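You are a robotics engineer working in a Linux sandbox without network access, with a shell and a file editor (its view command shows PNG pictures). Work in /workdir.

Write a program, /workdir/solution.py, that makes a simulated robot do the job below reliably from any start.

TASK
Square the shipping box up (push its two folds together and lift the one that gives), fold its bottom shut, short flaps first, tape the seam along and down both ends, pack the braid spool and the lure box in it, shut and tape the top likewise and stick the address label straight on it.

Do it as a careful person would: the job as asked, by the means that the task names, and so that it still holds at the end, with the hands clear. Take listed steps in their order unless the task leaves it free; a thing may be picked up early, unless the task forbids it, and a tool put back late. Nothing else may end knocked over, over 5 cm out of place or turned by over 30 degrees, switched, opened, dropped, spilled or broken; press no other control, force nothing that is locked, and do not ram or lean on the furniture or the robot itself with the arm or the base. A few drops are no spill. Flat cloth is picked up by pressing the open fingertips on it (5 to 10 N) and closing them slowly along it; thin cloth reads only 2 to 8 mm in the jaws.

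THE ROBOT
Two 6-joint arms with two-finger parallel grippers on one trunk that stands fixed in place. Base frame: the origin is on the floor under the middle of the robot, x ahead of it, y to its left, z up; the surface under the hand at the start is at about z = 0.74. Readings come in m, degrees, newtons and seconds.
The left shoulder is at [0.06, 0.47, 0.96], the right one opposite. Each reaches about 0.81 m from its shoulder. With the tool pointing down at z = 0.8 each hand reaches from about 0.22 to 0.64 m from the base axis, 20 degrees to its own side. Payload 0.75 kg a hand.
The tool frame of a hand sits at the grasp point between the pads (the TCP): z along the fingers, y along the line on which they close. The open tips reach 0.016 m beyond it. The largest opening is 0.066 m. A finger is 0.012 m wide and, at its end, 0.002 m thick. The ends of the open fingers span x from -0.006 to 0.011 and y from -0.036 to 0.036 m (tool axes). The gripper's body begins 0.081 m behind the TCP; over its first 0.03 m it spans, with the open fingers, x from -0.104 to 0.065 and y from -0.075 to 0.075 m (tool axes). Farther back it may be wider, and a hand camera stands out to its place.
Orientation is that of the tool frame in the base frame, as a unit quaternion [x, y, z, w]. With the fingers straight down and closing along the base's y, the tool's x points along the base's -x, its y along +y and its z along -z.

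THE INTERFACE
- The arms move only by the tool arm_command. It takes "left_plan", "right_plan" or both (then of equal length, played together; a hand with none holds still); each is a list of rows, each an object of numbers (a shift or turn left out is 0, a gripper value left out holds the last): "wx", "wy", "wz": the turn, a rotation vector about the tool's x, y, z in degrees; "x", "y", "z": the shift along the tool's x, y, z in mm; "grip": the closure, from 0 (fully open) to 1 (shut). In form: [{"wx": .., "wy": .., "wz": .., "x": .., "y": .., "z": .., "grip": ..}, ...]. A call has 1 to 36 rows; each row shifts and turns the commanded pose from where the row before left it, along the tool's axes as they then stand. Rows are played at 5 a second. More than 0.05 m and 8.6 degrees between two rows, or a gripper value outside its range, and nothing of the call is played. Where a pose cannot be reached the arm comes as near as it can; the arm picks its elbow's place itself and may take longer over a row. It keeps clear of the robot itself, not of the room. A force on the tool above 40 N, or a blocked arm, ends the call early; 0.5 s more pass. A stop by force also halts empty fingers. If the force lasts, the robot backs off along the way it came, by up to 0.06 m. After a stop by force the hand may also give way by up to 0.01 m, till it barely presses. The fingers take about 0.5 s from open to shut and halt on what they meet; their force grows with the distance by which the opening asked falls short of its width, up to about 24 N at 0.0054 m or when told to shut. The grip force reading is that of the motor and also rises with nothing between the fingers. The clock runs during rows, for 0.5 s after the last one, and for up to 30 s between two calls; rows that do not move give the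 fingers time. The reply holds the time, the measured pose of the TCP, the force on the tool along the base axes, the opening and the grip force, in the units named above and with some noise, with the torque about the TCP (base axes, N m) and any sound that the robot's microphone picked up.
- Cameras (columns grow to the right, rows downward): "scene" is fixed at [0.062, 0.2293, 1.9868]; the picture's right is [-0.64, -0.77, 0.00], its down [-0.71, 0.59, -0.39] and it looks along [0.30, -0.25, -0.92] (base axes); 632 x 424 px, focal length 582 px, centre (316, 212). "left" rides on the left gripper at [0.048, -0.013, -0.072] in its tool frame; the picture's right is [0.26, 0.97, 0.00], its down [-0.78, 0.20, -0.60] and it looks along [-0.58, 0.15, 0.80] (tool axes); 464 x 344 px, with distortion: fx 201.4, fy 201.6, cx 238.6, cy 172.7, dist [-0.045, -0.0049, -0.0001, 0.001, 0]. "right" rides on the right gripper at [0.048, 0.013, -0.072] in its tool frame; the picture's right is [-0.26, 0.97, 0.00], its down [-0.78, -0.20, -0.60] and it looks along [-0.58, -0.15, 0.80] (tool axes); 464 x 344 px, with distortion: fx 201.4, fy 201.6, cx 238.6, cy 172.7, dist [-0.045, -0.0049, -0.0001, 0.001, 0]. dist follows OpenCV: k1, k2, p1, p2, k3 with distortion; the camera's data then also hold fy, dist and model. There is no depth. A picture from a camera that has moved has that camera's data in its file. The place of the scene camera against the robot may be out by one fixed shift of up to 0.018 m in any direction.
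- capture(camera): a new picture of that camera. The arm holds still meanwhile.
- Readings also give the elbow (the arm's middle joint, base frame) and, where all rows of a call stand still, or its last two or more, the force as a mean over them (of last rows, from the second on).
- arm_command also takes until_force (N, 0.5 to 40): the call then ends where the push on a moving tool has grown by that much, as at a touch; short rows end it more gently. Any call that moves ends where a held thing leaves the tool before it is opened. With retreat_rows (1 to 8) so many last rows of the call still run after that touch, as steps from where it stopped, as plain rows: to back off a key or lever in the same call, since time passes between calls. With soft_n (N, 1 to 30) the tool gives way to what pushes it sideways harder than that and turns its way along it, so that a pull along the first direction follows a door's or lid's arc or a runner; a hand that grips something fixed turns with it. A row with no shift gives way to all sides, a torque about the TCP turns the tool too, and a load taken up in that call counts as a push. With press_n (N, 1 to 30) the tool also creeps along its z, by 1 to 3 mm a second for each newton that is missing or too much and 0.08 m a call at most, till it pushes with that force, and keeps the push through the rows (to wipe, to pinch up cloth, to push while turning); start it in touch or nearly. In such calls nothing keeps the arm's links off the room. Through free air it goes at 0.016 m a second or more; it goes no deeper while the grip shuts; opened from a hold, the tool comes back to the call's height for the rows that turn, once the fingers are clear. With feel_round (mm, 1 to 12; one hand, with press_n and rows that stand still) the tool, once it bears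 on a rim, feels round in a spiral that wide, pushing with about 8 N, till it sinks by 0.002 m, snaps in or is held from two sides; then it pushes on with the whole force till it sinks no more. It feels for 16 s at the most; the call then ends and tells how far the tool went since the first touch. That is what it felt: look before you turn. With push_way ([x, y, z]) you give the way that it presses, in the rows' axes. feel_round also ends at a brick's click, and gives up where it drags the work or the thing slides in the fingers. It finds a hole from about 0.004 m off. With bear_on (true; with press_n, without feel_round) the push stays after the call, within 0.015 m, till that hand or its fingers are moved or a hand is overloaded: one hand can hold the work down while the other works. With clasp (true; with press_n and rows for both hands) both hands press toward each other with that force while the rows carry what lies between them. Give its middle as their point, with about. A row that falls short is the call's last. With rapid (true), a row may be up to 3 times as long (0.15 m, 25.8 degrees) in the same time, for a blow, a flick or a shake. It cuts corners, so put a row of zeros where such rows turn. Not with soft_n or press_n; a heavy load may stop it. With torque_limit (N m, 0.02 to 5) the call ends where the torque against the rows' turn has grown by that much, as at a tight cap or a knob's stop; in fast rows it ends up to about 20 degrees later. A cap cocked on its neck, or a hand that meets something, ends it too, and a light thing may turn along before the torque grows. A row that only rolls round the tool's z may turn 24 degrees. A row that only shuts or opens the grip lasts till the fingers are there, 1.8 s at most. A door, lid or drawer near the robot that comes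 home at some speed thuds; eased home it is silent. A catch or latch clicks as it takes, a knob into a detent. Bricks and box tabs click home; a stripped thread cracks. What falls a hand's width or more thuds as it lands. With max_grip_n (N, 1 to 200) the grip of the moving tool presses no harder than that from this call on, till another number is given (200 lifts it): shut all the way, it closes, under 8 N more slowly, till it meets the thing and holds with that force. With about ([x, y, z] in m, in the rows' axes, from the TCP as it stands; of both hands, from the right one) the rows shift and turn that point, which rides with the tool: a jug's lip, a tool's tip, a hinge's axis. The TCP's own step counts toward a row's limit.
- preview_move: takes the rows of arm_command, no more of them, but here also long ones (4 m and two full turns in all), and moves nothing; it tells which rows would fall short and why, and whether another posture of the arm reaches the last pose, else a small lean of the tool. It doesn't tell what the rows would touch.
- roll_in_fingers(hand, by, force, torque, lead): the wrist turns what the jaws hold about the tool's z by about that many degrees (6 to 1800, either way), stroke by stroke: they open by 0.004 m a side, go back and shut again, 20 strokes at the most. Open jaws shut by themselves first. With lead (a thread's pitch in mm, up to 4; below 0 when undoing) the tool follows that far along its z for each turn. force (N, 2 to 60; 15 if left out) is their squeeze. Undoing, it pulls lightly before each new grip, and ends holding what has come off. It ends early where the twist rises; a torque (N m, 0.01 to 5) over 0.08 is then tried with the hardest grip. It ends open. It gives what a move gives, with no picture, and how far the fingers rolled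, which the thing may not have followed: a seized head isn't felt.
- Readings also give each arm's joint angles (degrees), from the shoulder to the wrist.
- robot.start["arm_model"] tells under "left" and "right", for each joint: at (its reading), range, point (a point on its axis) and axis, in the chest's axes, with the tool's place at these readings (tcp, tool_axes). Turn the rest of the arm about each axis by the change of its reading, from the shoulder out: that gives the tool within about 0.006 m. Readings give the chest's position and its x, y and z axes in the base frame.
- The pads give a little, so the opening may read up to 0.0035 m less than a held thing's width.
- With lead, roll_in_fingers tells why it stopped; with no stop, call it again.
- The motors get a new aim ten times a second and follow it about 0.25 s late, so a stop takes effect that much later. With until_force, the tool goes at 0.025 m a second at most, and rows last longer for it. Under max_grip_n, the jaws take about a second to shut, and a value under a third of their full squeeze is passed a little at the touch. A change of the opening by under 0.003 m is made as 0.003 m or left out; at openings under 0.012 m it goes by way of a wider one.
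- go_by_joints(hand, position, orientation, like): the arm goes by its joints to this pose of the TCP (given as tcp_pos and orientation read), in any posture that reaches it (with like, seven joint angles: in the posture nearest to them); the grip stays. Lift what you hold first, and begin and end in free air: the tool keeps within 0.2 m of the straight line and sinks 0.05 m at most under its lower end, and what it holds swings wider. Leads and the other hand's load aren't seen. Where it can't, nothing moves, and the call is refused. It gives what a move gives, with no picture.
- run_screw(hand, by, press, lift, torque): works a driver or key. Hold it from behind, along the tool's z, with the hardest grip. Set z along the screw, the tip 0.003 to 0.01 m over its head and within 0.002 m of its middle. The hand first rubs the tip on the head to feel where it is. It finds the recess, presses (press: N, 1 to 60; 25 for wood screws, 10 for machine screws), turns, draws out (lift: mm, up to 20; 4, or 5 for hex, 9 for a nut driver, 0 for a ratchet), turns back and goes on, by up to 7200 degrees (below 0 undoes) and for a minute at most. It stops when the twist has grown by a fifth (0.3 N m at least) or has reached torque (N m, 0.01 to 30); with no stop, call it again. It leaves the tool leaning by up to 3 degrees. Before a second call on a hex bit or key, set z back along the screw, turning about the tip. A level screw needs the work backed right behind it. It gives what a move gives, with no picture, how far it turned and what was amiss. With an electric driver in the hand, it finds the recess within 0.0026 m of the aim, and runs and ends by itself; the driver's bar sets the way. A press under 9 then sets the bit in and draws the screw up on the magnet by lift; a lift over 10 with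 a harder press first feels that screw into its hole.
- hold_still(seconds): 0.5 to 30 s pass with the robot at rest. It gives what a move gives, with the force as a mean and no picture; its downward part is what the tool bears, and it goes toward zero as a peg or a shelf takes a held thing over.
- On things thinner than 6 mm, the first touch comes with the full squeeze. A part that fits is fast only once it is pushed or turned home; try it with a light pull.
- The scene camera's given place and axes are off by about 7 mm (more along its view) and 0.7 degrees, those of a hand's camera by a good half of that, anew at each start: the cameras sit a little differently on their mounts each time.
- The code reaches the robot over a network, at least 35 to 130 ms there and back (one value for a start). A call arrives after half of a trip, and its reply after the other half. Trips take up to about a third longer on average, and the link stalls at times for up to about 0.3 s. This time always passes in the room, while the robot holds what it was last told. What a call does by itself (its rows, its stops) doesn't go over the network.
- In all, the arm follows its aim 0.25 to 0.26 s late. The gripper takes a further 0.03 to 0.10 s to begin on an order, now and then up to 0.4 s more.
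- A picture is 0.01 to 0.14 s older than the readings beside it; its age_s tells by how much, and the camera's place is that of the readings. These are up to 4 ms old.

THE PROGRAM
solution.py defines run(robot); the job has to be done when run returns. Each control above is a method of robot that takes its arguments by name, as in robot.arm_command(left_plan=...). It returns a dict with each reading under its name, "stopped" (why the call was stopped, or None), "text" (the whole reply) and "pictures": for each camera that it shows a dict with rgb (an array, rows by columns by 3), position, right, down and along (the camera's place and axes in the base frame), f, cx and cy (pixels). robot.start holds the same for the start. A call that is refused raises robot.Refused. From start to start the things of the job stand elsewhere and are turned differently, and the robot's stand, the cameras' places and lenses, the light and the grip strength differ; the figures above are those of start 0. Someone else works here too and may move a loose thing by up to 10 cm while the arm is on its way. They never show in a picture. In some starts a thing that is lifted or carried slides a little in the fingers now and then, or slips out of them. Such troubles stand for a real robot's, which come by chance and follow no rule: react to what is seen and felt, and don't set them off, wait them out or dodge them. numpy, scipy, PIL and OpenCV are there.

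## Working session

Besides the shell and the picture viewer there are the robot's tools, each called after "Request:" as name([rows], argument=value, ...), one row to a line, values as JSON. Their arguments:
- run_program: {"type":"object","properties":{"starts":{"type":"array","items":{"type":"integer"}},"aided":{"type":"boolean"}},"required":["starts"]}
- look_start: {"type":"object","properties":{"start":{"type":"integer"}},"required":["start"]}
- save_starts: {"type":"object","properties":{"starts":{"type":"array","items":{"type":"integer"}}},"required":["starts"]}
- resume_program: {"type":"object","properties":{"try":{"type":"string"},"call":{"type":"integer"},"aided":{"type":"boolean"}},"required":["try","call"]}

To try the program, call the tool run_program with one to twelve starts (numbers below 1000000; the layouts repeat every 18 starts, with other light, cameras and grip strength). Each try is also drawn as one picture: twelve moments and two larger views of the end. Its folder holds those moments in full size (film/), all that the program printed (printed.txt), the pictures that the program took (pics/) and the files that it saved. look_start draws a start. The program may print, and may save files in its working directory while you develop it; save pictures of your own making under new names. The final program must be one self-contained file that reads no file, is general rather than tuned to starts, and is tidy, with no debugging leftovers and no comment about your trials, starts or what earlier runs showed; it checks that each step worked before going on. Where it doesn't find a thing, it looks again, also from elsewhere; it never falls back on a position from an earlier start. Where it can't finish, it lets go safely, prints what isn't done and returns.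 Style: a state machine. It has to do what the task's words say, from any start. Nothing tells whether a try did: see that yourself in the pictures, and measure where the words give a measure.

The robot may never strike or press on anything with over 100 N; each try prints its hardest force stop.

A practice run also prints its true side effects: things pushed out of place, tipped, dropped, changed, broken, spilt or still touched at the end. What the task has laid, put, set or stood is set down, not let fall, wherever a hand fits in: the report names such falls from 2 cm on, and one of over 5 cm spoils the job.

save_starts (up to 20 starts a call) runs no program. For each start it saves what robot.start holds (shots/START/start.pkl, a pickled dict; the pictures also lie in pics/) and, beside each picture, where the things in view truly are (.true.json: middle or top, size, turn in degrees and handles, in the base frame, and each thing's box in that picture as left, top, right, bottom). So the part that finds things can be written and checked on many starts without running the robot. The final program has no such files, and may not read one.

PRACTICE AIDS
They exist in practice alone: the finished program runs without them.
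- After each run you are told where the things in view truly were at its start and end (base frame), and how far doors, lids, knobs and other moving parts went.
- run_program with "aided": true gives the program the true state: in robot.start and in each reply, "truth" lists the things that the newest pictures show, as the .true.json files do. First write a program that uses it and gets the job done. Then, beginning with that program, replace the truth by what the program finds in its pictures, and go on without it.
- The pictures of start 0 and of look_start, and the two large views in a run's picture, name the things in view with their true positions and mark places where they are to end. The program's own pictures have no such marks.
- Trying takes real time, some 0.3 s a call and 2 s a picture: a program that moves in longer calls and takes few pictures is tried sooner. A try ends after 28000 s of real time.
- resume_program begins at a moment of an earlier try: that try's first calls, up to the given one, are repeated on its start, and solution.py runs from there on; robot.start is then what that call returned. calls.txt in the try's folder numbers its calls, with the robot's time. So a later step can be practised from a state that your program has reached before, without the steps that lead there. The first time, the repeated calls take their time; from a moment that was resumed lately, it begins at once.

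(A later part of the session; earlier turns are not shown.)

```bash
cd /workdir && grep -n "    def \|^def \|^class " src/d_job.py src/c_poses.py src/b_see.py
```

```text
src/d_job.py:32:def spread(place=0.0, height=0.0, yaw=0.0, tilt=0.0, corner=0.0, flaps=0.0):
src/d_job.py:36:class Job:
src/d_job.py:39:    def __init__(self, robot):
src/d_job.py:49:    def run(self):
src/d_job.py:57:    def step(self, state):
src/d_job.py:66:    def tries(self):
src/d_job.py:71:    def recover(self):
src/d_job.py:97:    def give_up(self):
src/d_job.py:104:    def leave(self):
src/d_job.py:107:    def find_box(self):
src/d_job.py:129:    def see_box(self, cameras, guess=None, search=True, scan=(), **spreads):
src/d_job.py:150:    def take_past_box(self, *cameras):
src/d_job.py:157:    def box_has_moved(self, *cameras):
src/d_job.py:161:    def overlook(self, middle):
src/d_job.py:166:    def inspect(self, scan=range(4)):
src/d_job.py:171:    def park(self, *hands):
src/d_job.py:176:    def survey(self):
src/d_job.py:200:    def place_blank(self):
src/d_job.py:207:        def holds(z):
src/d_job.py:223:    def leave_blank(self):
src/d_job.py:228:    def hook_flap(self):
src/d_job.py:244:    def pinch_flap(self):
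src/d_job.py:259:    def pinches_card(self, hand):
src/d_job.py:262:    def check_pinch(self, *hands):
src/d_job.py:266:    def lift_blank(self):
src/d_job.py:286:    def take_front_flap(self):
src/d_job.py:303:    def open_box(self):
src/d_job.py:324:    def pinch_along(self, boxes):
src/d_job.py:328:    def take_flaps(self, *hands):
src/d_job.py:340:    def release_flaps(self, *hands):
src/d_job.py:344:    def move_box(self, goal, *hands):
src/d_job.py:354:    def check_square(self):
src/d_job.py:364:    def shut_end(self):
src/d_job.py:367:    def fold_short_flaps(self):
src/d_job.py:387:    def fold_long_flaps(self):
src/d_job.py:425:    def hold_flaps(self):
src/d_job.py:431:    def check_flaps(self):
src/d_job.py:443:    def straddle_flaps(self, across):
src/d_job.py:452:    def fetch_gun(self):
src/d_job.py:485:    def holds_gun(self):
src/d_job.py:488:    def gun_pose(self, along, up, tilt, flex=0.0):
src/d_job.py:494:    def roll(self, along, up, tilt, push=(0, 0), flex=0.0, step=0.008):
src/d_job.py:505:    def see_roller(self, *cameras):
src/d_job.py:522:    def start_tape(self):
src/d_job.py:549:    def brace(self, force):
src/d_job.py:554:    def roll_on(self, along, tilt):
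src/d_job.py:558:    def finish_tape(self):
src/d_job.py:586:    def return_gun(self):
src/d_job.py:614:    def check_gun(self):
src/d_job.py:621:    def check_tape(self):
src/d_job.py:634:    def turn_over(self):
src/d_job.py:645:        def hands(key, gap=0.0, up=0.0):
src/d_job.py:669:    def place_box(self):
src/d_job.py:683:    def look_left(self):
src/d_job.py:689:    def pick_item(self):
src/d_job.py:705:        def grip(turned):
src/d_job.py:727:    def holds(self, item):
src/d_job.py:730:    def place_item(self):
src/d_job.py:733:        def over(z, leaning=25, across=-0.03):
src/d_job.py:753:    def next_item(self):
src/d_job.py:760:    def look_inside(self):
src/d_job.py:772:    def pick_label(self):
src/d_job.py:780:        def pinch(x, z):
src/d_job.py:798:    def make_room(self):
src/d_job.py:809:    def lay_label(self):
src/d_job.py:815:        def over(along, up):
src/d_job.py:839:    def see_label(self):
src/d_job.py:848:    def press_label(self):
src/d_job.py:861:def run(robot):
src/c_poses.py:11:def look(hand, target, R, distance, above=14):
src/c_poses.py:17:def blank_hold(hand, box, aside, z):
src/c_poses.py:24:def flap_hook(box, x, z):
src/c_poses.py:29:def back_pinch(box, splay, radius=0.073):
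src/c_poses.py:34:def front_pinch(box, splay, radius=0.062):
src/c_poses.py:39:def flap_pinch(hand, box, splay):
src/c_poses.py:44:def back_brace(rim, z):
src/c_poses.py:50:def short_push(rim, end, inward, z, leaning):
src/c_poses.py:57:def short_sweep(rim, end):
src/c_poses.py:67:def long_push(rim, side, fold, z=0.0):
src/c_poses.py:79:def facing(toward, leaning):
src/c_poses.py:84:def wrist_toward(point, toward, leaning):
src/c_poses.py:88:def straddle(rim, across, z):
src/c_poses.py:94:def side_hold(rim, z):
src/c_poses.py:100:def clasp(hand, key, gap=0.0):
src/c_poses.py:110:def end_look(hand, rim):
src/c_poses.py:118:def nudge(rim, across, z):
src/c_poses.py:124:def label_pinch(point, along, pitch, slant):
src/c_poses.py:129:def label_look(rim):
src/c_poses.py:134:def dab(point, S):
src/c_poses.py:138:def roomiest(choices, pose_of, solids):
src/c_poses.py:140:    def room(choice):
src/c_poses.py:147:def gun_axes(S, tilt):
src/c_poses.py:152:def gun_tool(G, pitch):
src/c_poses.py:156:def gun_grip(gun, raised, tip=V(0.004, 0, -0.018)):
src/c_poses.py:162:def grippable(gun):
src/b_see.py:5:class Picture:
src/b_see.py:8:    def __init__(self, camera, data, tint=None):
src/b_see.py:12:            def lens(fy):
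src/b_see.py:24:    def grey_tint(rgb):
src/b_see.py:34:    def colour(self, name):
src/b_see.py:49:    def sample(self, image, pixels):
src/b_see.py:57:    def depth(self, points):
src/b_see.py:60:    def project(self, points):
src/b_see.py:64:    def inside(self, pixels):
src/b_see.py:67:    def hits(self, pixels, solids):
src/b_see.py:78:    def shows(self, points):
src/b_see.py:83:    def hidden(self):
src/b_see.py:91:    def edges(self, colour, pixels, normals, reach):
src/b_see.py:105:class Shape:
src/b_see.py:109:    def __init__(self, colour, build, discs=(), pitch=0.012):
src/b_see.py:112:    def edge_points(self, solids):
src/b_see.py:133:    def points(solids, ids, places):
src/b_see.py:136:    def outline(self, picture, values, whole=False):
src/b_see.py:150:        def free(distance):
src/b_see.py:159:    def fit(self, pictures, values, spread, reaches=(12, 6, 3, 3), adjust=None, extra=None, also=()):
src/b_see.py:169:        def unpack(z):
src/b_see.py:176:        def residuals(z):
src/b_see.py:203:    def evidence(self, pictures, values):
src/b_see.py:212:    def search(self, pictures, values, shift, yaw, step=0.008):
src/b_see.py:240:class Thing:
src/b_see.py:243:    def __init__(self, *parts):
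src/b_see.py:247:    def pose(base, x):
src/b_see.py:250:    def shapes(self, base):
src/b_see.py:254:    def fit(self, pictures, pose, spread, reaches=(24, 12, 6, 3, 3)):
src/b_see.py:260:    def refit(self, pictures, pose):
src/b_see.py:263:    def find(self, pictures, middle, shift, yaw):
src/b_see.py:271:def prism(middle, radius, half_height, n):
src/b_see.py:277:def disc(middle, radius):
src/b_see.py:295:class Box:
src/b_see.py:302:    def __init__(self, middle, axes, corner=90.0, flaps=np.zeros(8)):
src/b_see.py:305:    def values(self):
src/b_see.py:308:    def changed(self, x):
src/b_see.py:311:    def moved(self, middle, axes=None, corner=None):
src/b_see.py:314:    def toward(self, other, part):
src/b_see.py:318:    def way_to(self, other, shift=0.012, angle=3.0):
src/b_see.py:323:    def near(self, other, shift, angle):
src/b_see.py:326:    def shape(self):
src/b_see.py:329:    def side(self):
src/b_see.py:333:    def panels(self):
src/b_see.py:349:    def yaw(self):
src/b_see.py:352:    def rim(self):
src/b_see.py:356:    def on_front(self, x, y, z=0.0):
src/b_see.py:360:    def on_back(self, x, y, z=0.0):
src/b_see.py:365:def tape_shown(pictures, rim, along, down):
src/b_see.py:379:class Eyes:
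src/b_see.py:386:    def __init__(self, body):
src/b_see.py:390:    def take(self, *cameras):
src/b_see.py:404:    def place(picture, error):
src/b_see.py:413:    def fingertips(self, pictures):
src/b_see.py:425:    def calibrate(self, pictures, box):
src/b_see.py:431:        def adjust(x):
src/b_see.py:435:        def tip_residuals(_):
```

```bash
cd /workdir && sed -n 1,450p src/d_job.py
```

```text
# ----------------------------------------------------------------------------------- the job

SURVEY = {'left': ((-61, -2, 123, -14, 19, 8), (-63, 18, 97, 18, 23, 107), (-82, 41, 57, 41, 61, 147), (-37, 37, 58, -25, 66, 123),
                   (-45, 39, 54, -35, 84, -4), (-31, 38, 67, -56, 75, -26), (-44, 1, 127, -110, 19, -94), (-82, 39, 60, 30, 63, -91)),
          'right': ((67, -28, 148, -53, 51, -31), (57, -9, 125, -35, 44, -105), (77, 38, 63, -51, 105, -92), (83, 35, 64, -30, 89, 142),
                    (17, 34, 69, 35, 91, 86), (-14, -26, 150, 66, 48, 133), (37, -43, 149, 18, 36, 53), (9, -26, 147, 55, 54, -2))}
FLAT_Z, BOTTOM_UP_Z, TOP_UP_Z = 0.747, 0.876, 0.793
WORK_YAW = -35
PACK_PLACE = V(0.36, -0.09, TOP_UP_Z)
LABEL_Z, LABEL_ASIDE = 0.815, 0.041
MOST_VISITS = 7
OWN_FLAP = {'left': FRONT, 'right': BACK}

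STEPS = ('square the box up', 'fold the bottom shut', 'tape the bottom', 'pack the box',
         'fold the top shut', 'tape the top', 'stick the label on')

# Where the job goes on once the hands are free again after trouble in a state, if not in that state itself.
AFTER_TROUBLE = {
    'hook_flap': 'place_blank', 'pinch_flap': 'place_blank', 'place_blank': 'find_box', 'lift_blank': 'find_box',
    'take_front_flap': 'find_box', 'open_box': 'find_box', 'check_square': 'find_box', 'turn_over': 'find_box',
    'place_box': 'find_box', 'place_item': 'place_box', 'fold_short_flaps': 'shut_end', 'fold_long_flaps': 'shut_end',
    'hold_flaps': 'check_tape', 'fetch_gun': 'return_gun', 'start_tape': 'return_gun', 'finish_tape': 'return_gun',
    'make_room': 'pick_label'}

# An item is gripped so far from its middle, and set down so far along the box with the hand tilted so far from the far wall.
Item = namedtuple('Item', 'name thing width symmetry offset along tilt')
ITEMS = (Item('lure box', LURE, 0.045, 180, 0.03, 0.046, 8), Item('braid spool', SPOOL, 0.056, 15, 0.003, -0.014, 0))


def spread(place=0.0, height=0.0, yaw=0.0, tilt=0.0, corner=0.0, flaps=0.0):
    return np.r_[place, place, height, yaw, tilt, tilt, corner, np.broadcast_to(flaps, 4), np.zeros(4)]


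class Job:
    """The state machine: each state does one step, checks it, and returns the next state."""

    def __init__(self, robot):
        self.body = Body(robot)
        self.eyes = Eyes(self.body)
        self.box, self.end = Box((0.42, -0.17, FLAT_Z), FLAT, 2), 0
        self.work, self.overbend = V(0.39, -0.115, 0), 148
        self.gun_home = self.held = self.seat = self.aside = self.level = None
        self.gun_astray, self.packed, self.slant = False, 0, 0.0
        self.bearing, self.way_back = (), []
        self.state, self.failed, self.done, self.visits = 'survey', None, 0, {}

    def run(self):
        while self.state:
            key = self.state, self.end + self.packed
            self.visits[key] = self.visits.get(key, 0) + 1
            self.state = self.step(self.state) if self.visits[key] <= MOST_VISITS else self.give_up()
        undone = STEPS[self.done:] + ('put the tape gun back',) * self.gun_astray
        print('Not done: ' + ', '.join(undone) if undone else 'The box is packed, taped and labelled.')

    def step(self, state):
        try:
            return getattr(self, state)()
        except (Trouble, self.body.robot.Refused) as trouble:
            print(f'Trouble in {state}: {trouble}')
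            if state != 'recover':
                self.failed = state
            return 'recover'

    def tries(self):
        return self.visits[self.state, self.end + self.packed]

    # ---- getting out of trouble

    def recover(self):
        """Sets down and lets go what the hands bear, and takes them up into free air."""
        body = self.body
        if self.way_back and self.pinches_card('right'):
            self.park('left')
            body.play(right=self.way_back)
        for _ in range(25):
            if not self.bearing or any(body.lag(hand)[2] > 0.007 or hand_points(body.want(hand))[:, 2].min() < TABLE + 0.015
                                       for hand in self.bearing):
                break
            body.shift(0.005, **dict.fromkeys(self.bearing, -0.01 * Z))
        body.relax(*HANDS)
        for hand in HANDS:
            if self.pinches_card(hand) and self.failed != 'lay_label':
                self.release_flaps(hand)
            elif hand in self.bearing:
                body.move(rows=8, grip={hand: 0}, max_grip_n=200, **{hand: backed(body.want(hand), 0.005)})
        self.bearing, self.way_back = (), []
        low = [hand for hand in HANDS if steps_between(body.want(hand), PARK[hand], 0.05, 20) > 1]
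        if low:
            lift = np.clip(1.14 - min(body.want(hand)[0][2] for hand in low), 0, 0.12)
            body.move(0.015, **{hand: within_reach(hand, shifted(backed(body.want(hand), 0.03), lift * Z)) for hand in low})
        for hand in HANDS:
            body.reset(hand)
        return AFTER_TROUBLE.get(self.failed, self.failed)

    def give_up(self):
        self.failed = None
        self.step('recover')
        if self.holds_gun():
            self.step('return_gun')
        self.step('leave')

    def leave(self):
        self.park(*HANDS)

    def find_box(self):
        """Seeks the box in each posture that it can have now, and goes on from the one that it has."""
        if self.done < 3:
            guesses = {'place_blank': Box((0.42, -0.14, FLAT_Z), FLAT, 2),
                       'check_square': Box((0.40, -0.11, BOTTOM_UP_Z), rot(Z, -15) @ STANDING)}
        else:
            guesses = {'place_box': Box(PACK_PLACE, STANDING, flaps=[0] * 4 + [90] * 4)}
        self.overlook(V(*self.box.middle[:2], BOTTOM_UP_Z) + rot(Z, 120 * self.tries()) @ (0.02 * X))
        pictures, found = self.eyes.take('scene', *HANDS), {}
        for state, guess in guesses.items():
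            start, _ = guess.shape().search(pictures, guess.values(), 0.2, 55)
            x, share, _ = guess.shape().fit(pictures, start, spread(0.02, yaw=5, corner=8 * (guess.corner > 45)), (20, 12, 6, 3, 3))
            found[state] = share, guess.changed(x)
        state = max(found, key=lambda state: found[state][0])
        if found[state][0] < 0.45:
            return 'find_box'
        self.box = found[state][1]
        self.park(*HANDS)
        return state

    # ---- looking

    def see_box(self, cameras, guess=None, search=True, scan=(), **spreads):
        """Fits the box to new pictures; where it isn't at its guessed place, seeks it round that.
        The flaps named in `scan` are tried at all angles."""
        guess, pictures = guess or self.box, self.eyes.take(*cameras)
        shape, spreads = guess.shape(), spread(**spreads)
        x, share, _ = shape.fit(pictures, guess.values(), spreads, (20, 12, 6, 3, 3))
        if share < 0.7 and search:
            start, _ = shape.search(pictures, guess.values(), 0.13, 40)
            elsewhere = shape.fit(pictures, start, spreads)
            if elsewhere[1] > max(share + 0.08, 0.4):
                x, share, _ = elsewhere
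        for flap in scan:
            options = [x] + [np.where(np.arange(15) == 7 + flap, angle, x) for angle in range(-50, 91, 10)]
            x = max(options, key=lambda option: shape.evidence(pictures, option) + 3 * (option is x))
        if scan:
            x, share, _ = shape.fit(pictures, x, spreads, (8, 4, 3))
        if share < 0.4 and len(cameras) == 3:
            raise Trouble('the box is not seen')
        self.box, self.pictures = guess if share < 0.35 else guess.changed(x), pictures
        return self.box

    def take_past_box(self, *cameras):
        """Pictures of things that the box may hide in part."""
        pictures = self.eyes.take(*cameras)
        for picture in pictures:
            picture.screens = joined(picture.screens, self.box.panels())
        return pictures

    def box_has_moved(self, *cameras):
        before = self.box
        return not self.see_box(['scene', *cameras], place=0.01, yaw=3).near(before, 0.012, 5)

    def overlook(self, middle):
        target = middle + 0.04 * Z
        self.body.swing(target[2] + 0.13, left=look('left', target, facing(unit(V(-0.3, 1, 0)), 28), 0.36),
                        right=look('right', target, facing(unit(V(-0.1, -1, 0)), 10), 0.38))

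    def inspect(self, scan=range(4)):
        """Looks at the standing box from three sides."""
        self.overlook(self.box.middle)
        return self.see_box(['scene', *HANDS], scan=scan, place=0.015, yaw=5, corner=4, flaps=[6 * (flap in scan) for flap in range(4)])

    def park(self, *hands):
        self.body.swing(**{hand: PARK[hand] for hand in hands})

    # ---- squaring up

    def survey(self):
        body, eyes = self.body, self.eyes
        for hand in HANDS:
            body.reset(hand, PARK[hand])
        body.grip(left=0, right=0)
        pictures = eyes.take('scene')
        for hand in HANDS:
            for joints in SURVEY[hand]:
                body.swing(0.92, **{hand: fk(hand, joints)[:2]})
                pictures += eyes.take(hand)
            self.park(hand)
        pictures += eyes.take('scene')
        shape, values = self.box.shape(), self.box.values()
        found = [shape.search([picture], values, 0.18, 35) for picture in (pictures[0], pictures[-1])]
        if min(contrast for _, contrast in found) < 0.4:
            found = [shape.search(pictures, values, 0.18, 35)] * 2
        first, last = (self.box.changed(x) for x, _ in found)
        if not first.near(last, 0.02, 8):
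            return 'survey'
        self.box, share = eyes.calibrate(pictures, last)
        for hand in HANDS:
            body.reset(hand, PARK[hand])
        return 'place_blank' if share > 0.75 else 'survey'

    def place_blank(self):
        """Slides the flat box to where the right hand gets under its back flap; the left hand keeps it there."""
        body, box = self.body, self.see_box(['scene'], place=0.02, yaw=4)
        goal = box.moved((0.466, np.clip(box.middle[1], -0.205, -0.08), FLAT_Z), rot(Z, -4))
        hands = ('left',) if box.near(goal, 0.009, 3.5) else HANDS
        aside = np.clip(-0.185 - box.middle[1], 0, 0.06)

        def holds(z):
            return {hand: blank_hold(hand, box, aside, z) for hand in hands}
        body.swing(0.85, dict.fromkeys(hands, 1), **holds(0.12))
        if self.box_has_moved(*hands):
            return 'place_blank'
        body.move(**holds(0.02))
        for hand in hands:
            body.press(hand, -5 * Z)
        body.move(0.004, **holds(0.005))
        if hands == HANDS:
            body.track(**{hand: [blank_hold(hand, on_way, aside, 0.005) for on_way in box.way_to(goal, 0.006, 1.5)] for hand in HANDS})
            body.relax('right')
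            body.shift(right=0.08 * Z)
            box = self.see_box(['scene', 'right'], goal, place=0.02, yaw=4)
        return 'hook_flap' if box.near(goal, 0.012, 6) and aside < 0.04 else self.leave_blank()

    def leave_blank(self):
        self.body.relax('left')
        self.body.shift(left=0.08 * Z)
        return 'place_blank'

    def hook_flap(self):
        """Gets a fingertip under the edge of the back flap and bends it up, so that it stays ajar."""
        body = self.body
        body.press('left', V(-2, 0, -12))
        body.swing(0.8, {'right': 0}, left=body.want('left'), right=flap_hook(self.box, -0.1, 0.04))
        box = self.see_box(['right', 'scene'], place=0.004, yaw=1)
        low = (-0.0055, -0.0075, -0.004)[(self.tries() - 1) % 3]
        body.move(0.008, right=flap_hook(box, -0.093, low))
        body.settle('right', within=0.001)
        body.move(0.003, right=flap_hook(box, -0.076, low + 0.001))
        body.play(right=[flap_hook(box, 0.009 + 0.00005 * angle - 0.085 * cosd(angle), low + 0.085 * sind(angle))
                         for angle in range(2, 63, 2)])
        body.move(0.012, right=flap_hook(box, -0.074, 0.088))
        body.move(right=backed(back_pinch(box, 45), 0.06))
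        return 'pinch_flap' if self.see_box(['right', 'scene'], place=0.01, yaw=4).near(box, 0.03, 10) else self.leave_blank()

    def pinch_flap(self):
        """Pinches the back flap and bends it well back, away from the front flap."""
        body, box = self.body, self.box
        pinch = back_pinch(box, 30)[0], back_pinch(box, 45)[1]
        body.move(right=backed(pinch, 0.04))
        body.move(0.01, right=pinch)
        body.move(rows=5, grip={'right': 1}, right=back_pinch(box, 42))
        body.grip(right=1)
        if not self.pinches_card('right'):
            body.grip(right=0)
            body.move(right=backed(pinch, 0.06))
            return self.leave_blank()
        body.play(right=[back_pinch(box, splay) for splay in (*range(46, 83, 4), 82, 82, 82, 82, *range(78, 47, -4))])
        return 'lift_blank'

    def pinches_card(self, hand):
        return 0.001 < self.body.opening(hand) < 0.0055

    def check_pinch(self, *hands):
        if not all(map(self.pinches_card, hands)):
            raise Trouble('a flap has slipped out of the fingers')

    def lift_blank(self):
        """Tips the flat box up on its far edge and lets it hang from the right hand."""
        body, box = self.body, self.box
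        body.relax('left')
        body.shift(left=V(0, 0.03, 0.06))
        body.swing(0.95, {'left': 0.3}, left=look('left', V(0.39, -0.05, 0.93), facing(Y, 20), 0.33))
        far, path = box.on_front(0.136, 0), []
        for angle in range(5, 61, 5):
            tilted = box.moved(box.middle, box.axes @ rot(Y, angle))
            path.append(tilted.moved(box.middle + far + angle * V(-0.0012, 0, 0.0004) - tilted.on_front(0.136, 0)))
        held = box.moved((0.39, -0.05, 0.925), rot(Z, 10) @ rot(X, -25) @ STANDING)
        path = [back_pinch(on_way, 48) for on_way in path + path[-1].way_to(held, 0.015, 4)]
        body.play(right=path)
        self.way_back = path[::-1]
        body.settle('right')
        self.box = held.moved(held.middle, rot(Z, 10) @ rot(X, -13) @ STANDING)
        self.box.middle += back_pinch(held, 48)[0] - back_pinch(self.box, 36)[0]
        self.box.flaps[BACK] = -36
        return 'take_front_flap'

    def take_front_flap(self):
        body = self.body
        body.wait(1)
        self.check_pinch('right')
        box = self.see_box(['scene', 'left'], search=False, place=0.01, height=0.01, yaw=4, tilt=6, corner=1,
                           flaps=(0, 0, 8, 0))
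        viewpoint = body.want('left')
        body.swing(1.06, left=backed(front_pinch(box, 5), 0.055))
        body.move(0.01, left=front_pinch(box, 5))
        body.grip(left=1)
        if self.pinches_card('left'):
            return 'open_box'
        body.grip(left=0.3)
        body.move(left=backed(front_pinch(box, 5), 0.055))
        body.swing(1.06, left=viewpoint)
        return 'take_front_flap'

    def open_box(self):
        """Draws the two flaps apart, bends the corners past square so that they stay, and sets the box down."""
        body, box = self.body, self.box
        self.bearing, self.way_back = HANDS, []
        upright = box.moved((0.40, -0.13, 0.905), rot(Z, 5) @ STANDING, 90)
        bent = upright.moved(upright.middle, corner=self.overbend)
        opening = box.way_to(upright, angle=2)
        splay = -box.flaps[BACK]
        parts = np.linspace(0, 1, len(opening))
        body.play(left=[front_pinch(on_way, 5 + 10 * k) for on_way, k in zip(opening, parts)],
                  right=[back_pinch(on_way, splay + (25 - splay) * k) for on_way, k in zip(opening, parts)])
        self.pinch_along(upright.way_to(bent, angle=2))
        body.wait(8)
        goal = upright.moved(self.work + 0.897 * Z, rot(Z, WORK_YAW) @ STANDING)
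        down = goal.moved(self.work + BOTTOM_UP_Z * Z)
        self.pinch_along(bent.way_to(upright, angle=4) + upright.way_to(goal) + goal.way_to(down, 0.004))
        self.release_flaps(*HANDS)
        down.flaps[[FRONT, BACK]] = -2, -30
        self.box, self.bearing = down, ()
        return 'check_square'

    def pinch_along(self, boxes):
        self.check_pinch(*HANDS)
        self.body.play(left=[front_pinch(box, 15) for box in boxes], right=[back_pinch(box, 25) for box in boxes])

    def take_flaps(self, *hands):
        """Pinches the long flaps of the standing box, and tells whether the hands have them."""
        body = self.body
        pinches = {hand: flap_pinch(hand, self.box, -self.box.flaps[OWN_FLAP[hand]]) for hand in hands}
        body.swing(self.box.middle[2] + 0.16, dict.fromkeys(hands, 0.2), **{hand: backed(pinches[hand], 0.055) for hand in hands})
        body.move(0.012, **pinches)
        body.grip(**dict.fromkeys(hands, 1))
        if all(map(self.pinches_card, hands)):
            return True
        self.release_flaps(*hands)
        return False

    def release_flaps(self, *hands):
        self.body.grip(**dict.fromkeys(hands, 0.4))
        self.body.move(0.02, **{hand: backed(self.body.want(hand), 0.055) for hand in hands})

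    def move_box(self, goal, *hands):
        """Takes the open box by its long flaps to another place on the table."""
        box = self.box
        if self.take_flaps(*hands):
            up = [one.moved(one.middle + 0.004 * Z) for one in (box, goal)]
            way = box.way_to(up[0]) + up[0].way_to(up[1], 0.008) + up[1].way_to(goal)
            self.body.play(**{hand: [flap_pinch(hand, on_way, -box.flaps[OWN_FLAP[hand]]) for on_way in way] for hand in hands})
            self.release_flaps(*hands)
            self.box = goal

    def check_square(self):
        box = self.inspect([FRONT, BACK])
        if abs(box.corner - 90) < 8:
            self.done = 1
            return 'fold_short_flaps'
        self.overbend = 150 + 4 * self.tries() if box.corner < 90 else 50 - 4 * self.tries()
        return 'open_box' if self.take_flaps(*HANDS) else 'check_square'

    # ---- shutting an end

    def shut_end(self):
        return 'fold_short_flaps' if self.inspect().flaps[FRONT] < 25 else 'fold_long_flaps'

    def fold_short_flaps(self):
        """Folds both short flaps in, past level, and holds them there till they have taken the bend."""
        body, box = self.body, self.box
        goal = box.moved(self.work + box.middle[2] * Z, rot(Z, WORK_YAW) @ STANDING)
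        if not box.near(goal, 0.016, 7):
            self.move_box(goal, *HANDS)
            self.inspect()
            return 'fold_short_flaps'
        paths = {'left': short_sweep(box.rim(), -1), 'right': short_sweep(box.rim(), 1)}
        body.swing(box.middle[2] + 0.16, dict.fromkeys(HANDS, 1), **{hand: shifted(path[0], 0.06 * Z) for hand, path in paths.items()})
        if self.box_has_moved():
            return 'shut_end'
        body.move(0.015, **{hand: path[0] for hand, path in paths.items()})
        body.play(**paths)
        body.wait(15)
        body.play(**{hand: path[::-2][:12] + [shifted(path[10], 0.06 * Z)] for hand, path in paths.items()})
        self.box.flaps[[FAR, NEAR]] = 85
        box = self.inspect()
        return 'fold_long_flaps' if min(box.flaps[[FAR, NEAR]]) > 55 else 'fold_short_flaps'

    def fold_long_flaps(self):
        """Folds the front flap while the right hand holds the box, then the back flap; the left hand keeps both down."""
        body, box = self.body, self.box
        rim, splay = box.rim(), -box.flaps[BACK]
        front = rim[1][:, 1]
        if splay < 12:
            body.swing(rim[0][2] + 0.11, {'right': 0.5}, right=back_brace(rim, 0.12))
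            body.move(0.012, right=back_brace(rim, -0.007))
        elif self.take_flaps('right'):
            body.move(0.004, right=flap_pinch('right', box, min(splay, 20)))
        else:
            self.inspect()
            return 'fold_long_flaps'
        start = shifted(long_push(rim, 1, min(box.flaps[FRONT], 0) - 10), 0.015 * front)
        body.swing(rim[0][2] + 0.11, {'left': 1}, left=shifted(start, 0.05 * Z))
        body.move(0.015, left=start)
        body.move(0.01, left=long_push(rim, 1, 0))
        body.track(2, left=[long_push(rim, 1, fold) for fold in np.r_[np.linspace(5, 92, 18), 92, 92]])
        body.relax('left')
        body.move(rows=8, left=long_push(rim, 1, 90, -0.016))
        if splay < 12:
            body.move(0.015, right=back_brace(rim, 0.11))
        else:
            body.play(right=[flap_pinch('right', box, angle) for angle in (*range(16, -18, -4), *[-17] * 10, -12, -8, -4, 0)])
            self.release_flaps('right')
        start = shifted(long_push(rim, -1, -10), -0.02 * front)
        body.move(right=shifted(start, 0.07 * Z), grip={'right': 1})
        body.move(0.02, right=start)
        body.track(right=[long_push(rim, -1, fold) for fold in np.linspace(-4, 93, 18)])
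        body.relax('right')
        body.move(rows=5, right=long_push(rim, -1, 90, -0.004))
        body.shift(0.012, left=0.025 * front + 0.07 * Z)
        self.straddle_flaps(0.02)
        body.shift(right=0.05 * (Z - front))
        body.swing(rim[0][2] + 0.06, {'right': 0}, right=PARK['right'])
        box.flaps[:4] = 90
        return 'check_flaps'

    def hold_flaps(self):
        self.park('right')
        self.straddle_flaps(0)
        self.box.flaps[:4] = 90
        return 'check_flaps'

    def check_flaps(self):
        """Both long flaps are down if the left fingertips lie at the rim's height on either side of the seam."""
        m, S = self.see_box(['scene'], place=0.01, yaw=4).rim()
        p, R = self.body.pose('left')
        _, across, up = S.T @ (p + R @ TIP - m)
        if abs(across) < 0.024 and abs(up) < 0.016:
            self.done = 2 + 3 * self.end
            return 'fetch_gun'
        self.body.relax('left')
        self.body.shift(0.015, left=0.08 * Z)
        return 'hold_flaps'

    def straddle_flaps(self, across):
        """The open left hand comes down on both long flaps."""
        body, rim = self.body, self.box.rim()
        body.swing(rim[0][2] + 0.06, {'left': 0}, left=straddle(rim, across, 0.07))
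        body.track(left=[straddle(rim, 0.9 * across * k, 0.05 * k) for k in np.linspace(1, 0, 11)])
        body.move(rows=3, left=straddle(rim, 0, -0.01))

    # ---- taping
```

```bash
cd /workdir && sed -n 450,862p src/d_job.py
```

```text
    # ---- taping

    def fetch_gun(self):
        """Takes the gun by its handle and raises that in a light grip, till the gun rests against the palm."""
        body = self.body
        body.relax('right')
        viewpoint = (V(0.5, -0.47, 1.03), V(0.47, -0.57, 1.03), V(0.47, -0.38, 1.03))[(self.tries() - 1) % 3]
        body.swing(0.95, {'right': 0}, right=(viewpoint, lean(-X, 8, rot(Z, -165) @ DOWN)))
        gun, share = GUN.find(self.take_past_box('right', 'scene'), V(0.43, -0.49, 0.769), 0.22, 50 if self.tries() < 3 else 180)
        if share < 0.35:
            return 'fetch_gun'
        body.swing(0.84, right=backed(gun_grip(grippable(gun), 0), 0.09))
        near, share = GUN.refit(self.eyes.take('right'), gun)
        if share < 0.45 or steps_between(gun, near, 0.02, 10) > 1:
            return 'fetch_gun'
        gun = grippable(near)
        self.gun_home = self.gun_home or gun
        self.held = self.seat = V(0.009, 0, -0.003), gun_tool(np.eye(3), 42).T
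        body.move(right=backed(gun_grip(gun, 0), 0.05))
        body.settle('right')
        body.move(0.015, right=gun_grip(gun, 0))
        body.grip(10, right=1)
        if not self.holds_gun():
            body.grip(200, right=0)
            body.shift(right=0.1 * Z)
            return 'fetch_gun'
        body.press('right', 2 * Z)
        body.play(right=[gun_grip(gun, raised) for raised in range(3, 55, 3)])
        body.grip(200, right=1)
        body.press('right', 4 * Z)
        body.move(right=(V(0.40, -0.48, 1.07), body.want('right')[1]))
        if not self.holds_gun():
            return 'fetch_gun'
        return 'return_gun' if self.gun_astray else 'start_tape'

    def holds_gun(self):
        return 0.017 < self.body.opening('right') < 0.029

    def gun_pose(self, along, up, tilt, flex=0.0):
        """The right hand's pose that puts the roller at a place over the seam's line, if the gun gives by `flex` degrees."""
        m, S = self.box.rim()
        R = gun_axes(S, tilt - flex) @ self.held[1].T
        return m + S @ V(along, self.aside, up) - gun_axes(S, tilt) @ ROLLER - R @ self.held[0], R

    def roll(self, along, up, tilt, push=(0, 0), flex=0.0, step=0.008):
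        """Takes the roller to a place, pushing with so many newtons along the seam and upward; steers it on the seam."""
        m, S = self.box.rim()
        p, R = self.gun_pose(along, up, tilt, flex)
        grip, G = R @ self.held[0], R @ self.held[1]
        self.body.exert('right', (S @ V(push[0], 0, push[1]), grip + G @ ROLLER), (4 * Z, grip + G @ V(0.07, 0.01, 0)))
        self.body.move(step, 3, right=(p, R))
        p, R = self.body.pose('right')
        off = (p + R @ (self.held[0] + self.held[1] @ ROLLER) - m) @ S[:, 1]
        self.aside = np.clip(self.aside - 0.6 * (off - 0.002), -0.015, 0.018)

    def see_roller(self, *cameras):
        """Where the roller is from the middle of the seam. Also renews how the gun sits in the hand;
        by the hand's own camera alone only where it has clearly slid."""
        pictures = self.eyes.take('right') + self.take_past_box(*cameras)
        p, R = pictures[0].tool
        spreads = (0.004, 0.001, 0.003, 5, 1, 6) if cameras else (0.002, 0.001, 0.0005, 5, 0.3, 2)
        (origin, G), _ = GUN.fit(pictures, (p + R @ self.held[0], R @ self.held[1]), spreads, (30, 16, 8, 4, 3))
        if not self.holds_gun():
            raise Trouble('the gun is not in the hand')
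        held = R.T @ (origin - p), frame_y(R.T @ G[:, 2] * V(1, 0, 1), -Y)
        if cameras:
            self.seat = held
        slid = np.linalg.norm(held[0] - self.seat[0]) > 0.006 or held[1][2, 0] < self.seat[1][2, 0] - 0.055
        self.held = held if slid else self.seat
        m, S = self.box.rim()
        return S.T @ (origin + G @ ROLLER - m)

    def start_tape(self):
        """Sticks the tape on the far end, and rolls it up that and over the edge."""
        self.aside = 0.0
        self.body.swing(0.9, right=self.gun_pose(0.16, 0.035, 0))
        self.see_roller('left')
        self.roll(0.165, -0.015, -10, step=0.015)
        self.see_roller('left')
        self.roll(0.155, -0.05, -15, step=0.015)
        self.brace(3)
        for up, tilt in ((-0.048, -14), (-0.042, -12), (-0.022, -7), (0, 0)):
            self.roll(0.136, up, tilt, (-3.3, 0), 6.5)
        wall, _, height = self.see_roller('left')
        self.box.middle += np.clip(wall - 0.129, -0.02, 0) * self.box.rim()[1][:, 0]
        while height < 0.008 and up < 0.05:
            up += np.clip(0.012 - height, 0.005, 0.015)
            self.roll(0.133, up, 2, (-1.5, 0), 3)
            height = self.see_roller('left')[2]
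        self.brace(0)
        for along in (0.101, 0.088, 0.075):
            self.level, up = 0.014, up + 0.004
            self.roll(along, up, 0)
            self.roll(along - 0.004, self.level, 0, (0, -5))
            self.roll_on(0.07, 0)
            if self.see_roller('left')[0] < 0.098:
                return 'finish_tape'
        raise Trouble('the roller does not get over the edge')

    def brace(self, force):
        """The left hand pushes along the seam, against the gun."""
        self.body.press('left', force * self.box.rim()[1][:, 0] - abs(force) * Z)
        self.body.move(rows=4, left=self.body.want('left'))

    def roll_on(self, along, tilt):
        self.level += np.clip(self.body.lag('right')[2], -0.004, 0.004)
        self.roll(along, self.level, tilt, (0, -5))

    def finish_tape(self):
        """The left hand moves aside; the gun goes on along the seam and down the near end, and cuts the tape."""
        body = self.body
        rim = self.box.rim()
        body.relax('left')
        body.shift(0.012, left=rim[1] @ V(-0.01, 0, 0.05))
        body.move(left=side_hold(rim, 0.03))
        body.move(0.01, left=side_hold(rim, -0.008))
        self.see_box(['scene'], place=0.008, yaw=3)
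        for along, tilt in ((0.04, 10), (0, 18), (-0.04, 24), (-0.08, 30), (-0.112, 42)):
            self.roll_on(along, tilt)
            if along in (0, -0.08):
                self.see_roller()
        self.aside += 0.004
        self.roll(-0.124, self.level - 0.004, 52, (0, -3))
        self.roll(-0.135, -0.002, 60, (0, -2))
        rips, push = body.rips, 1.8
        self.roll(-0.136, -0.016, 66, (1.2, -1))
        self.brace(-2)
        for up, laid in ((-0.016, 1), (-0.026, 2), (-0.037, 2), (-0.047, 3), (-0.053, 3)):
            for push in np.arange(push, 4.01, 0.44):
                self.roll(-0.139 + 0.003 * push, up, 68, (push, 0))
                if body.rips >= rips + laid:
                    break
        for along, up, tilt in ((-0.17, -0.045, 58), (-0.19, -0.005, 35), (-0.22, 0.065, 15)):
            self.roll(along, up, tilt)
        return 'return_gun'

    def return_gun(self):
        """Sets the gun's nose down where it lay, and lowers the handle in a light grip."""
        body, home = self.body, self.gun_home
        body.relax('left')
        body.shift(0.015, left=0.05 * Z)
        body.swing(self.box.middle[2] + 0.1, left=PARK['left'])
        if not self.holds_gun():
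            return 'check_gun' if home else 'check_tape'
        body.press('right', 4 * Z)
        self.aside = -0.2
        if body.want('right')[0][0] < 0.3:
            body.move(right=self.gun_pose(-0.1, 0.06, 0))
        if body.want('right')[0][1] > -0.35:
            body.move(right=self.gun_pose(0.1, max(0.04, 0.95 - self.box.rim()[0][2]), 0))
        body.swing(0.9, right=(V(0.40, -0.48, 1.07), gun_tool(home[1], 90)))
        self.see_roller()
        tip = self.held[1].T @ (TIP - self.held[0])
        raised = math.degrees(math.asin(self.held[1][2, 0]))
        body.move(right=backed(gun_grip(home, raised, tip), 0.02))
        body.press('right', 2 * Z)
        body.move(0.006, right=gun_grip(home, raised, tip))
        body.grip(10, right=1)
        body.play(right=[gun_grip(home, angle, tip) for angle in np.linspace(raised, 0, 17)])
        body.relax('right')
        body.grip(200, right=0)
        body.shift(right=0.1 * Z)
        return 'check_gun'

    def check_gun(self):
        self.body.relax('right')
        self.body.swing(self.box.middle[2] + 0.12, {'right': 0}, right=backed(gun_grip(self.gun_home, 0), 0.1))
        gun, share = GUN.refit(self.eyes.take('right'), self.gun_home)
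        self.gun_astray = bool(share < 0.5 or steps_between(self.gun_home, gun, 0.025, 14) > 1)
        return 'fetch_gun' if self.gun_astray and self.tries() < 4 else 'check_tape'

    def check_tape(self):
        rim = self.box.rim()
        self.body.swing(rim[0][2] + 0.1, dict.fromkeys(HANDS, 0), **{hand: end_look(hand, rim) for hand in HANDS})
        box = self.see_box(['scene', *HANDS], scan=[FRONT, BACK], place=0.015, yaw=5, flaps=(4, 0, 4, 0))
        places = [(along, 0) for along in np.linspace(-0.1, 0.1, 6)]
        places += itertools.product((-0.122, 0.122), (0.014, 0.03, 0.047)[:3 if self.tries() == 1 else 2])
        if all([tape_shown(self.pictures, box.rim(), *place) for place in places]):
            box.flaps[:4], self.done = 90, 3 + 3 * self.end
            return 'pick_label' if self.end else 'turn_over'
        return 'hold_flaps'

    # ---- packing

    def turn_over(self):
        """Clasps the box between the two hands, lifts it, turns it over and sets it down on its bottom."""
        body, box = self.body, self.box
        start, high, end = box.middle - 0.019 * Z, V(0.38, -0.04, 0.99), PACK_PLACE + 0.019 * Z
        low = V(max(start[0], 0.38), *start[1:])
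        keys = np.array([(*start, box.yaw(), 0, 36, min(32 + 300 * (low - start)[0], 42)), (*low, -15, 0, 34, 4),
                         (*low + 0.02 * Z, -15, 0, 30, 0), (*low + 0.09 * Z, -12, 0, 10, 0),
                         (*high, 0, 0, 0, 0), (*high, 0, -90, 0, 0), (*high, 0, -180, 0, 0),
                         (*end + V(0, -0.025, 0.085), 0, -180, 0, 0), (*end + V(0, -0.025, 0.025), 0, -180, -30, 0),
                         (*end + 0.012 * Z, 0, -180, -36, -3), (*end - 0.004 * Z, 0, -180, -38, -8)])

        def hands(key, gap=0.0, up=0.0):
            return {hand: shifted(clasp(hand, key, gap), up * Z) for hand in HANDS}
        body.swing(1.0, dict.fromkeys(HANDS, 0), **hands(keys[0], 0.03, 0.09))
        if self.box_has_moved():
            return 'turn_over'
        body.move(**hands(keys[0], 0.025))
        body.move(0.006, **hands(keys[0]))
        for first, last in zip([keys[0], *keys], keys):
            for hand, side in zip(HANDS, (-1, 1)):
                body.press(hand, 6 * side * rot(Z, last[3]) @ Y)
            path = [hands(key) for key in np.linspace(first, last, 11)[1:]]
            body.play(**{hand: [poses[hand] for poses in path] for hand in HANDS})
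            self.bearing = HANDS
            if (body.lag('right') - body.lag('left')) @ rot(Z, last[3]) @ Y > 0.035:
                self.bearing = ()
                raise Trouble('the box is not between the hands')
        self.bearing = ()
        body.relax(*HANDS)
        body.move(rows=8, **hands(keys[-1]))
        body.move(0.008, **hands(keys[-1], 0.015, 0.005))
        body.move(**hands(keys[-1], 0.04, 0.15))
        self.box, self.end = Box(PACK_PLACE, STANDING, 180 - box.corner, [0] * 4 + [90] * 4), 1
        return 'place_box'

    def place_box(self):
        box = self.inspect()
        bottom_up = Box((*box.middle[:2], BOTTOM_UP_Z), box.axes, box.corner, [90] * 4 + [0] * 4)
        self.end = int(self.packed or not all(tape_shown(self.pictures, bottom_up.rim(), along, 0) for along in (-0.06, -0.02, 0.02, 0.06)))
        if not self.end:
            self.box = bottom_up
            return 'turn_over'
        goal = box.moved(PACK_PLACE, STANDING)
        if box.near(goal, 0.014, 8):
            self.park('right')
            return 'pick_item'
        self.move_box(goal, *HANDS)
        return 'place_box'

    def look_left(self):
        """Pictures of the table's left part, from another place at each try."""
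        target = (V(0.42, 0.16, 0.76), V(0.36, 0.26, 0.76), V(0.40, 0.06, 0.76))[(self.tries() - 1) % 3]
        self.body.swing(0.97, {'left': 0}, left=look('left', target, facing(unit(V(-0.5, 1, 0)), 8), 0.36, 18))
        return self.take_past_box('left', 'scene')

    def pick_item(self):
        body, item = self.body, ITEMS[self.packed]
        body.relax('left')
        pictures = self.look_left()
        (p, R), share = item.thing.find(pictures, V(0.38, 0.16, TABLE), 0.25, 90 * (item.thing is LURE))
        if share < 0.5:
            return 'look_inside' if self.tries() > 2 else 'pick_item'
        solids = [tuple(column[::3] for column in self.box.panels())]
        label, share = LABEL.find(pictures, V(0.57, 0.15, LABEL_Z), 0.2, 40)
        if share > 0.4:
            solids.append(blocks([slab(-0.057, 0, -0.038, 0.038, -0.03, 0), slab(-0.034, 0.085, -0.06, 0.06, -0.075, 0)], *label))
        if item.thing is LURE:
            spool, share = SPOOL.find(pictures, V(0.38, 0.16, TABLE), 0.25, 0)
            if share > 0.4:
                solids.append(blocks([slab(-0.028, 0.028, -0.028, 0.028, 0, 0.04)], *spool))

        def grip(turned):
            toward = rot(Z, turned) @ R[:, 0]
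            return wrist_toward(p - item.offset * toward + 0.015 * Z, toward, 25)
        turned = roomiest(range(0, 360, item.symmetry), grip, joined(*solids))
        body.swing(0.95, left=shifted(grip(turned), 0.2 * Z))
        body.move(left=shifted(grip(turned), 0.075 * Z))
        body.settle('left')
        near, share = item.thing.refit(self.eyes.take('left'), (p, R))
        if share < 0.5 or steps_between((p, R), near, 0.015, 10) > 1:
            body.shift(left=0.125 * Z)
            return 'pick_item'
        p, R = near
        body.move(left=shifted(grip(turned), 0.045 * Z))
        body.settle('left')
        body.move(0.01, left=grip(turned))
        body.grip(12, left=1)
        if not self.holds(item):
            body.grip(left=0)
        body.press('left', Z)
        body.shift(0.02, left=0.22 * Z)
        return 'place_item' if self.holds(item) else 'pick_item'

    def holds(self, item):
        return -0.014 < self.body.opening('left') - item.width < 0.004

    def place_item(self):
        body, item = self.body, ITEMS[self.packed]

        def over(z, leaning=25, across=-0.03):
            S = self.box.rim()[1]
            return at(self.box.middle + S @ V(item.along, across, z - TOP_UP_Z), lean(-S[:, 0], item.tilt, facing(S[:, 1], leaning)))
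        self.bearing = ('left',)
        body.swing(0.96, left=over(0.975, 32, 0.06))
        self.see_box(['scene', 'left'], place=0.01, yaw=3)
        body.move(left=over(0.97, 35))
        body.move(0.015, left=over(0.9, 28))
        body.track(2, left=[over(z) for z in np.linspace(0.88, 0.764, 10)])
        body.relax('left')
        held, down = self.holds(item), body.lag('left')[2] < 0.014
        if down:
            body.grip(200, left=1 - min(item.width + 0.011, 0.066) / 0.066)
        body.move(0.015, left=over(0.88))
        body.move(left=over(0.97, 30, 0))
        self.bearing = ()
        if not held:
            return 'look_inside'
        return self.next_item() if down else 'place_item'

    def next_item(self):
        self.packed += 1
        if self.packed < len(ITEMS):
            return 'pick_item'
        self.done = 4
        return 'shut_end'

    def look_inside(self):
        """Looks whether an item that has left the hand lies in the box."""
        thing, floor = ITEMS[self.packed].thing, V(*self.box.middle[:2], TABLE + 0.007)
        self.body.swing(0.97, dict.fromkeys(HANDS, 0), left=PARK['left'], right=look('right', floor, facing(-Y, 0), 0.32, 30))
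        pictures = self.take_past_box('right', 'scene')
        self.park('right')
        (p, _), share = thing.find(pictures, floor, 0.09, 90 * (thing is LURE))
        inside = (np.abs((p - floor) @ self.box.rim()[1]) < V(0.11, 0.075, 1)).all()
        return self.next_item() if share > 0.5 and inside else 'pick_item'

    # ---- labelling

    def pick_label(self):
        """Pinches the end of the label that stands out of the feeder, and draws the label off."""
        body = self.body
        self.park('right')
        label, share = LABEL.find(self.look_left(), V(0.57, 0.15, LABEL_Z), 0.2, 40)
        if share < 0.5:
            return 'pick_label'

        def pinch(x, z):
            return label_pinch(label[0] + label[1] @ V(x - 0.057, 0, z), label[1][:, 0], 16, self.slant)
        self.slant = max(-10, heading(label[0] - SHOULDER['left']) + 18 - heading(label[1][:, 0]))
        if min(clearance(pinch(x, 0), self.box.panels()) for x in (-0.035, -0.01, 0.014)) < 0.02 and self.tries() < 3:
            return 'make_room'
        body.swing(0.9, {'left': 0.4}, left=pinch(-0.05, 0.07))
        near, share = LABEL.refit(self.eyes.take('left', 'scene'), label)
        if share < 0.4 or steps_between(label, near, 0.012, 8) > 1:
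            return 'pick_label'
        label = near
        body.move(left=pinch(-0.03, 0.008))
        body.settle('left')
        body.move(0.008, left=pinch(0.014, -0.001))
        body.grip(200, left=1)
        for x, z in ((-0.006, 0.007), (-0.026, 0.017), (-0.036, 0.06), (-0.036, 0.14)):
            body.move(0.01, left=pinch(x, z))
        return 'lay_label'

    def make_room(self):
        """Pushes the shut box away from the feeder."""
        body, rim = self.body, self.box.rim()
        body.swing(0.88, left=nudge(rim, 0.11, 0.04))
        body.move(0.015, left=nudge(rim, 0.105, -0.025))
        body.move(0.005, left=nudge(rim, 0.045, -0.025))
        body.move(0.015, left=nudge(rim, 0.08, 0.05))
        self.park('left')
        self.see_box(['scene'], self.box.moved(self.box.middle - 0.04 * rim[1][:, 1]), place=0.02, yaw=8)
        return 'pick_label'

    def lay_label(self):
        """Lines the hanging label up with the seam and lays it beside that; the right hand pins it as the left lets go."""
        body = self.body
        m, S = rim = self.box.rim()
        aside, turned = LABEL_ASIDE, 0.0

        def over(along, up):
            return label_pinch(m + S @ V(along, aside, up), rot(Z, turned) @ S[:, 0], 20, self.slant)
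        body.swing(m[2] + 0.1, {'right': 0}, left=over(-0.04, 0.11), right=label_look(rim))
        m, S = rim = self.see_box(['scene', 'right'], place=0.01, yaw=3).rim()
        for _ in range(2):
            body.move(0.01, left=over(-0.025, 0.072))
            body.settle('left')
            hanging = rot(Z, turned) @ S @ rot(Y, 35)
            guess = m + S @ V(-0.025, aside, 0.072) + 0.043 * hanging[:, 0], hanging
            (p, R), share = LABEL.fit(self.eyes.take('right', 'scene'), guess, (0.006, 0.006, 0.003, 6, 4, 6), (16, 8, 4, 3))
            if share < 0.3:
                return 'pick_label'
            askew = heading(S.T @ R[:, 0])
            turned -= askew
            aside -= (p - m) @ S[:, 1] - 0.035 * sind(askew) - LABEL_ASIDE
        for along, up in ((-0.025, 0.07), (-0.028, 0.05), (-0.035, 0.03), (-0.04, 0.015), (-0.042, 0.008)):
            body.move(0.006, left=over(along, up))
        body.swing(m[2] + 0.06, {'right': 1}, right=dab(m + S @ V(0.03, LABEL_ASIDE, 0.05), S))
        body.move(0.008, right=dab(m + S @ V(0.03, LABEL_ASIDE, -0.005), S))
        body.grip(left=0.8)
        body.move(0.005, left=over(-0.08, 0.012))
        body.move(left=over(-0.11, 0.07))
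        return 'press_label'

    def see_label(self):
        """Where the label lies on the box, and whether it is straight and wholly on the top."""
        body, rim = self.body, self.box.rim()
        body.shift(0.015, right=0.04 * Z)
        body.swing(rim[0][2] + 0.06, dict.fromkeys(HANDS, 0), left=PARK['left'], right=label_look(rim))
        m, S = self.see_box(['scene', 'right'], place=0.01, yaw=3).rim()
        (p, R), share = LABEL.refit(self.pictures, (m + S @ V(0, LABEL_ASIDE, 0.002), S))
        return p, share > 0.5 and abs(heading(S.T @ R[:, 0])) < 5 and abs((p - m) @ S[:, 1]) < 0.05

    def press_label(self):
        body = self.body
        middle, _ = self.see_label()
        S = self.box.rim()[1]
        body.swing(middle[2] + 0.06, {'right': 1}, right=dab(middle + 0.03 * Z, S))
        for along, across in itertools.product((0, 0.042, -0.042), (0, 0.024, -0.024)):
            above, below = (dab(middle + S @ V(along, across, up), S) for up in (0.012, -0.009))
            body.play(right=[above] * 2 + line(above, below, 3) + [below] * 3 + line(below, above, 2) + [above])
        if self.see_label()[1]:
            self.done = len(STEPS)
        return 'leave'


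def run(robot):
    Job(robot).run()
```

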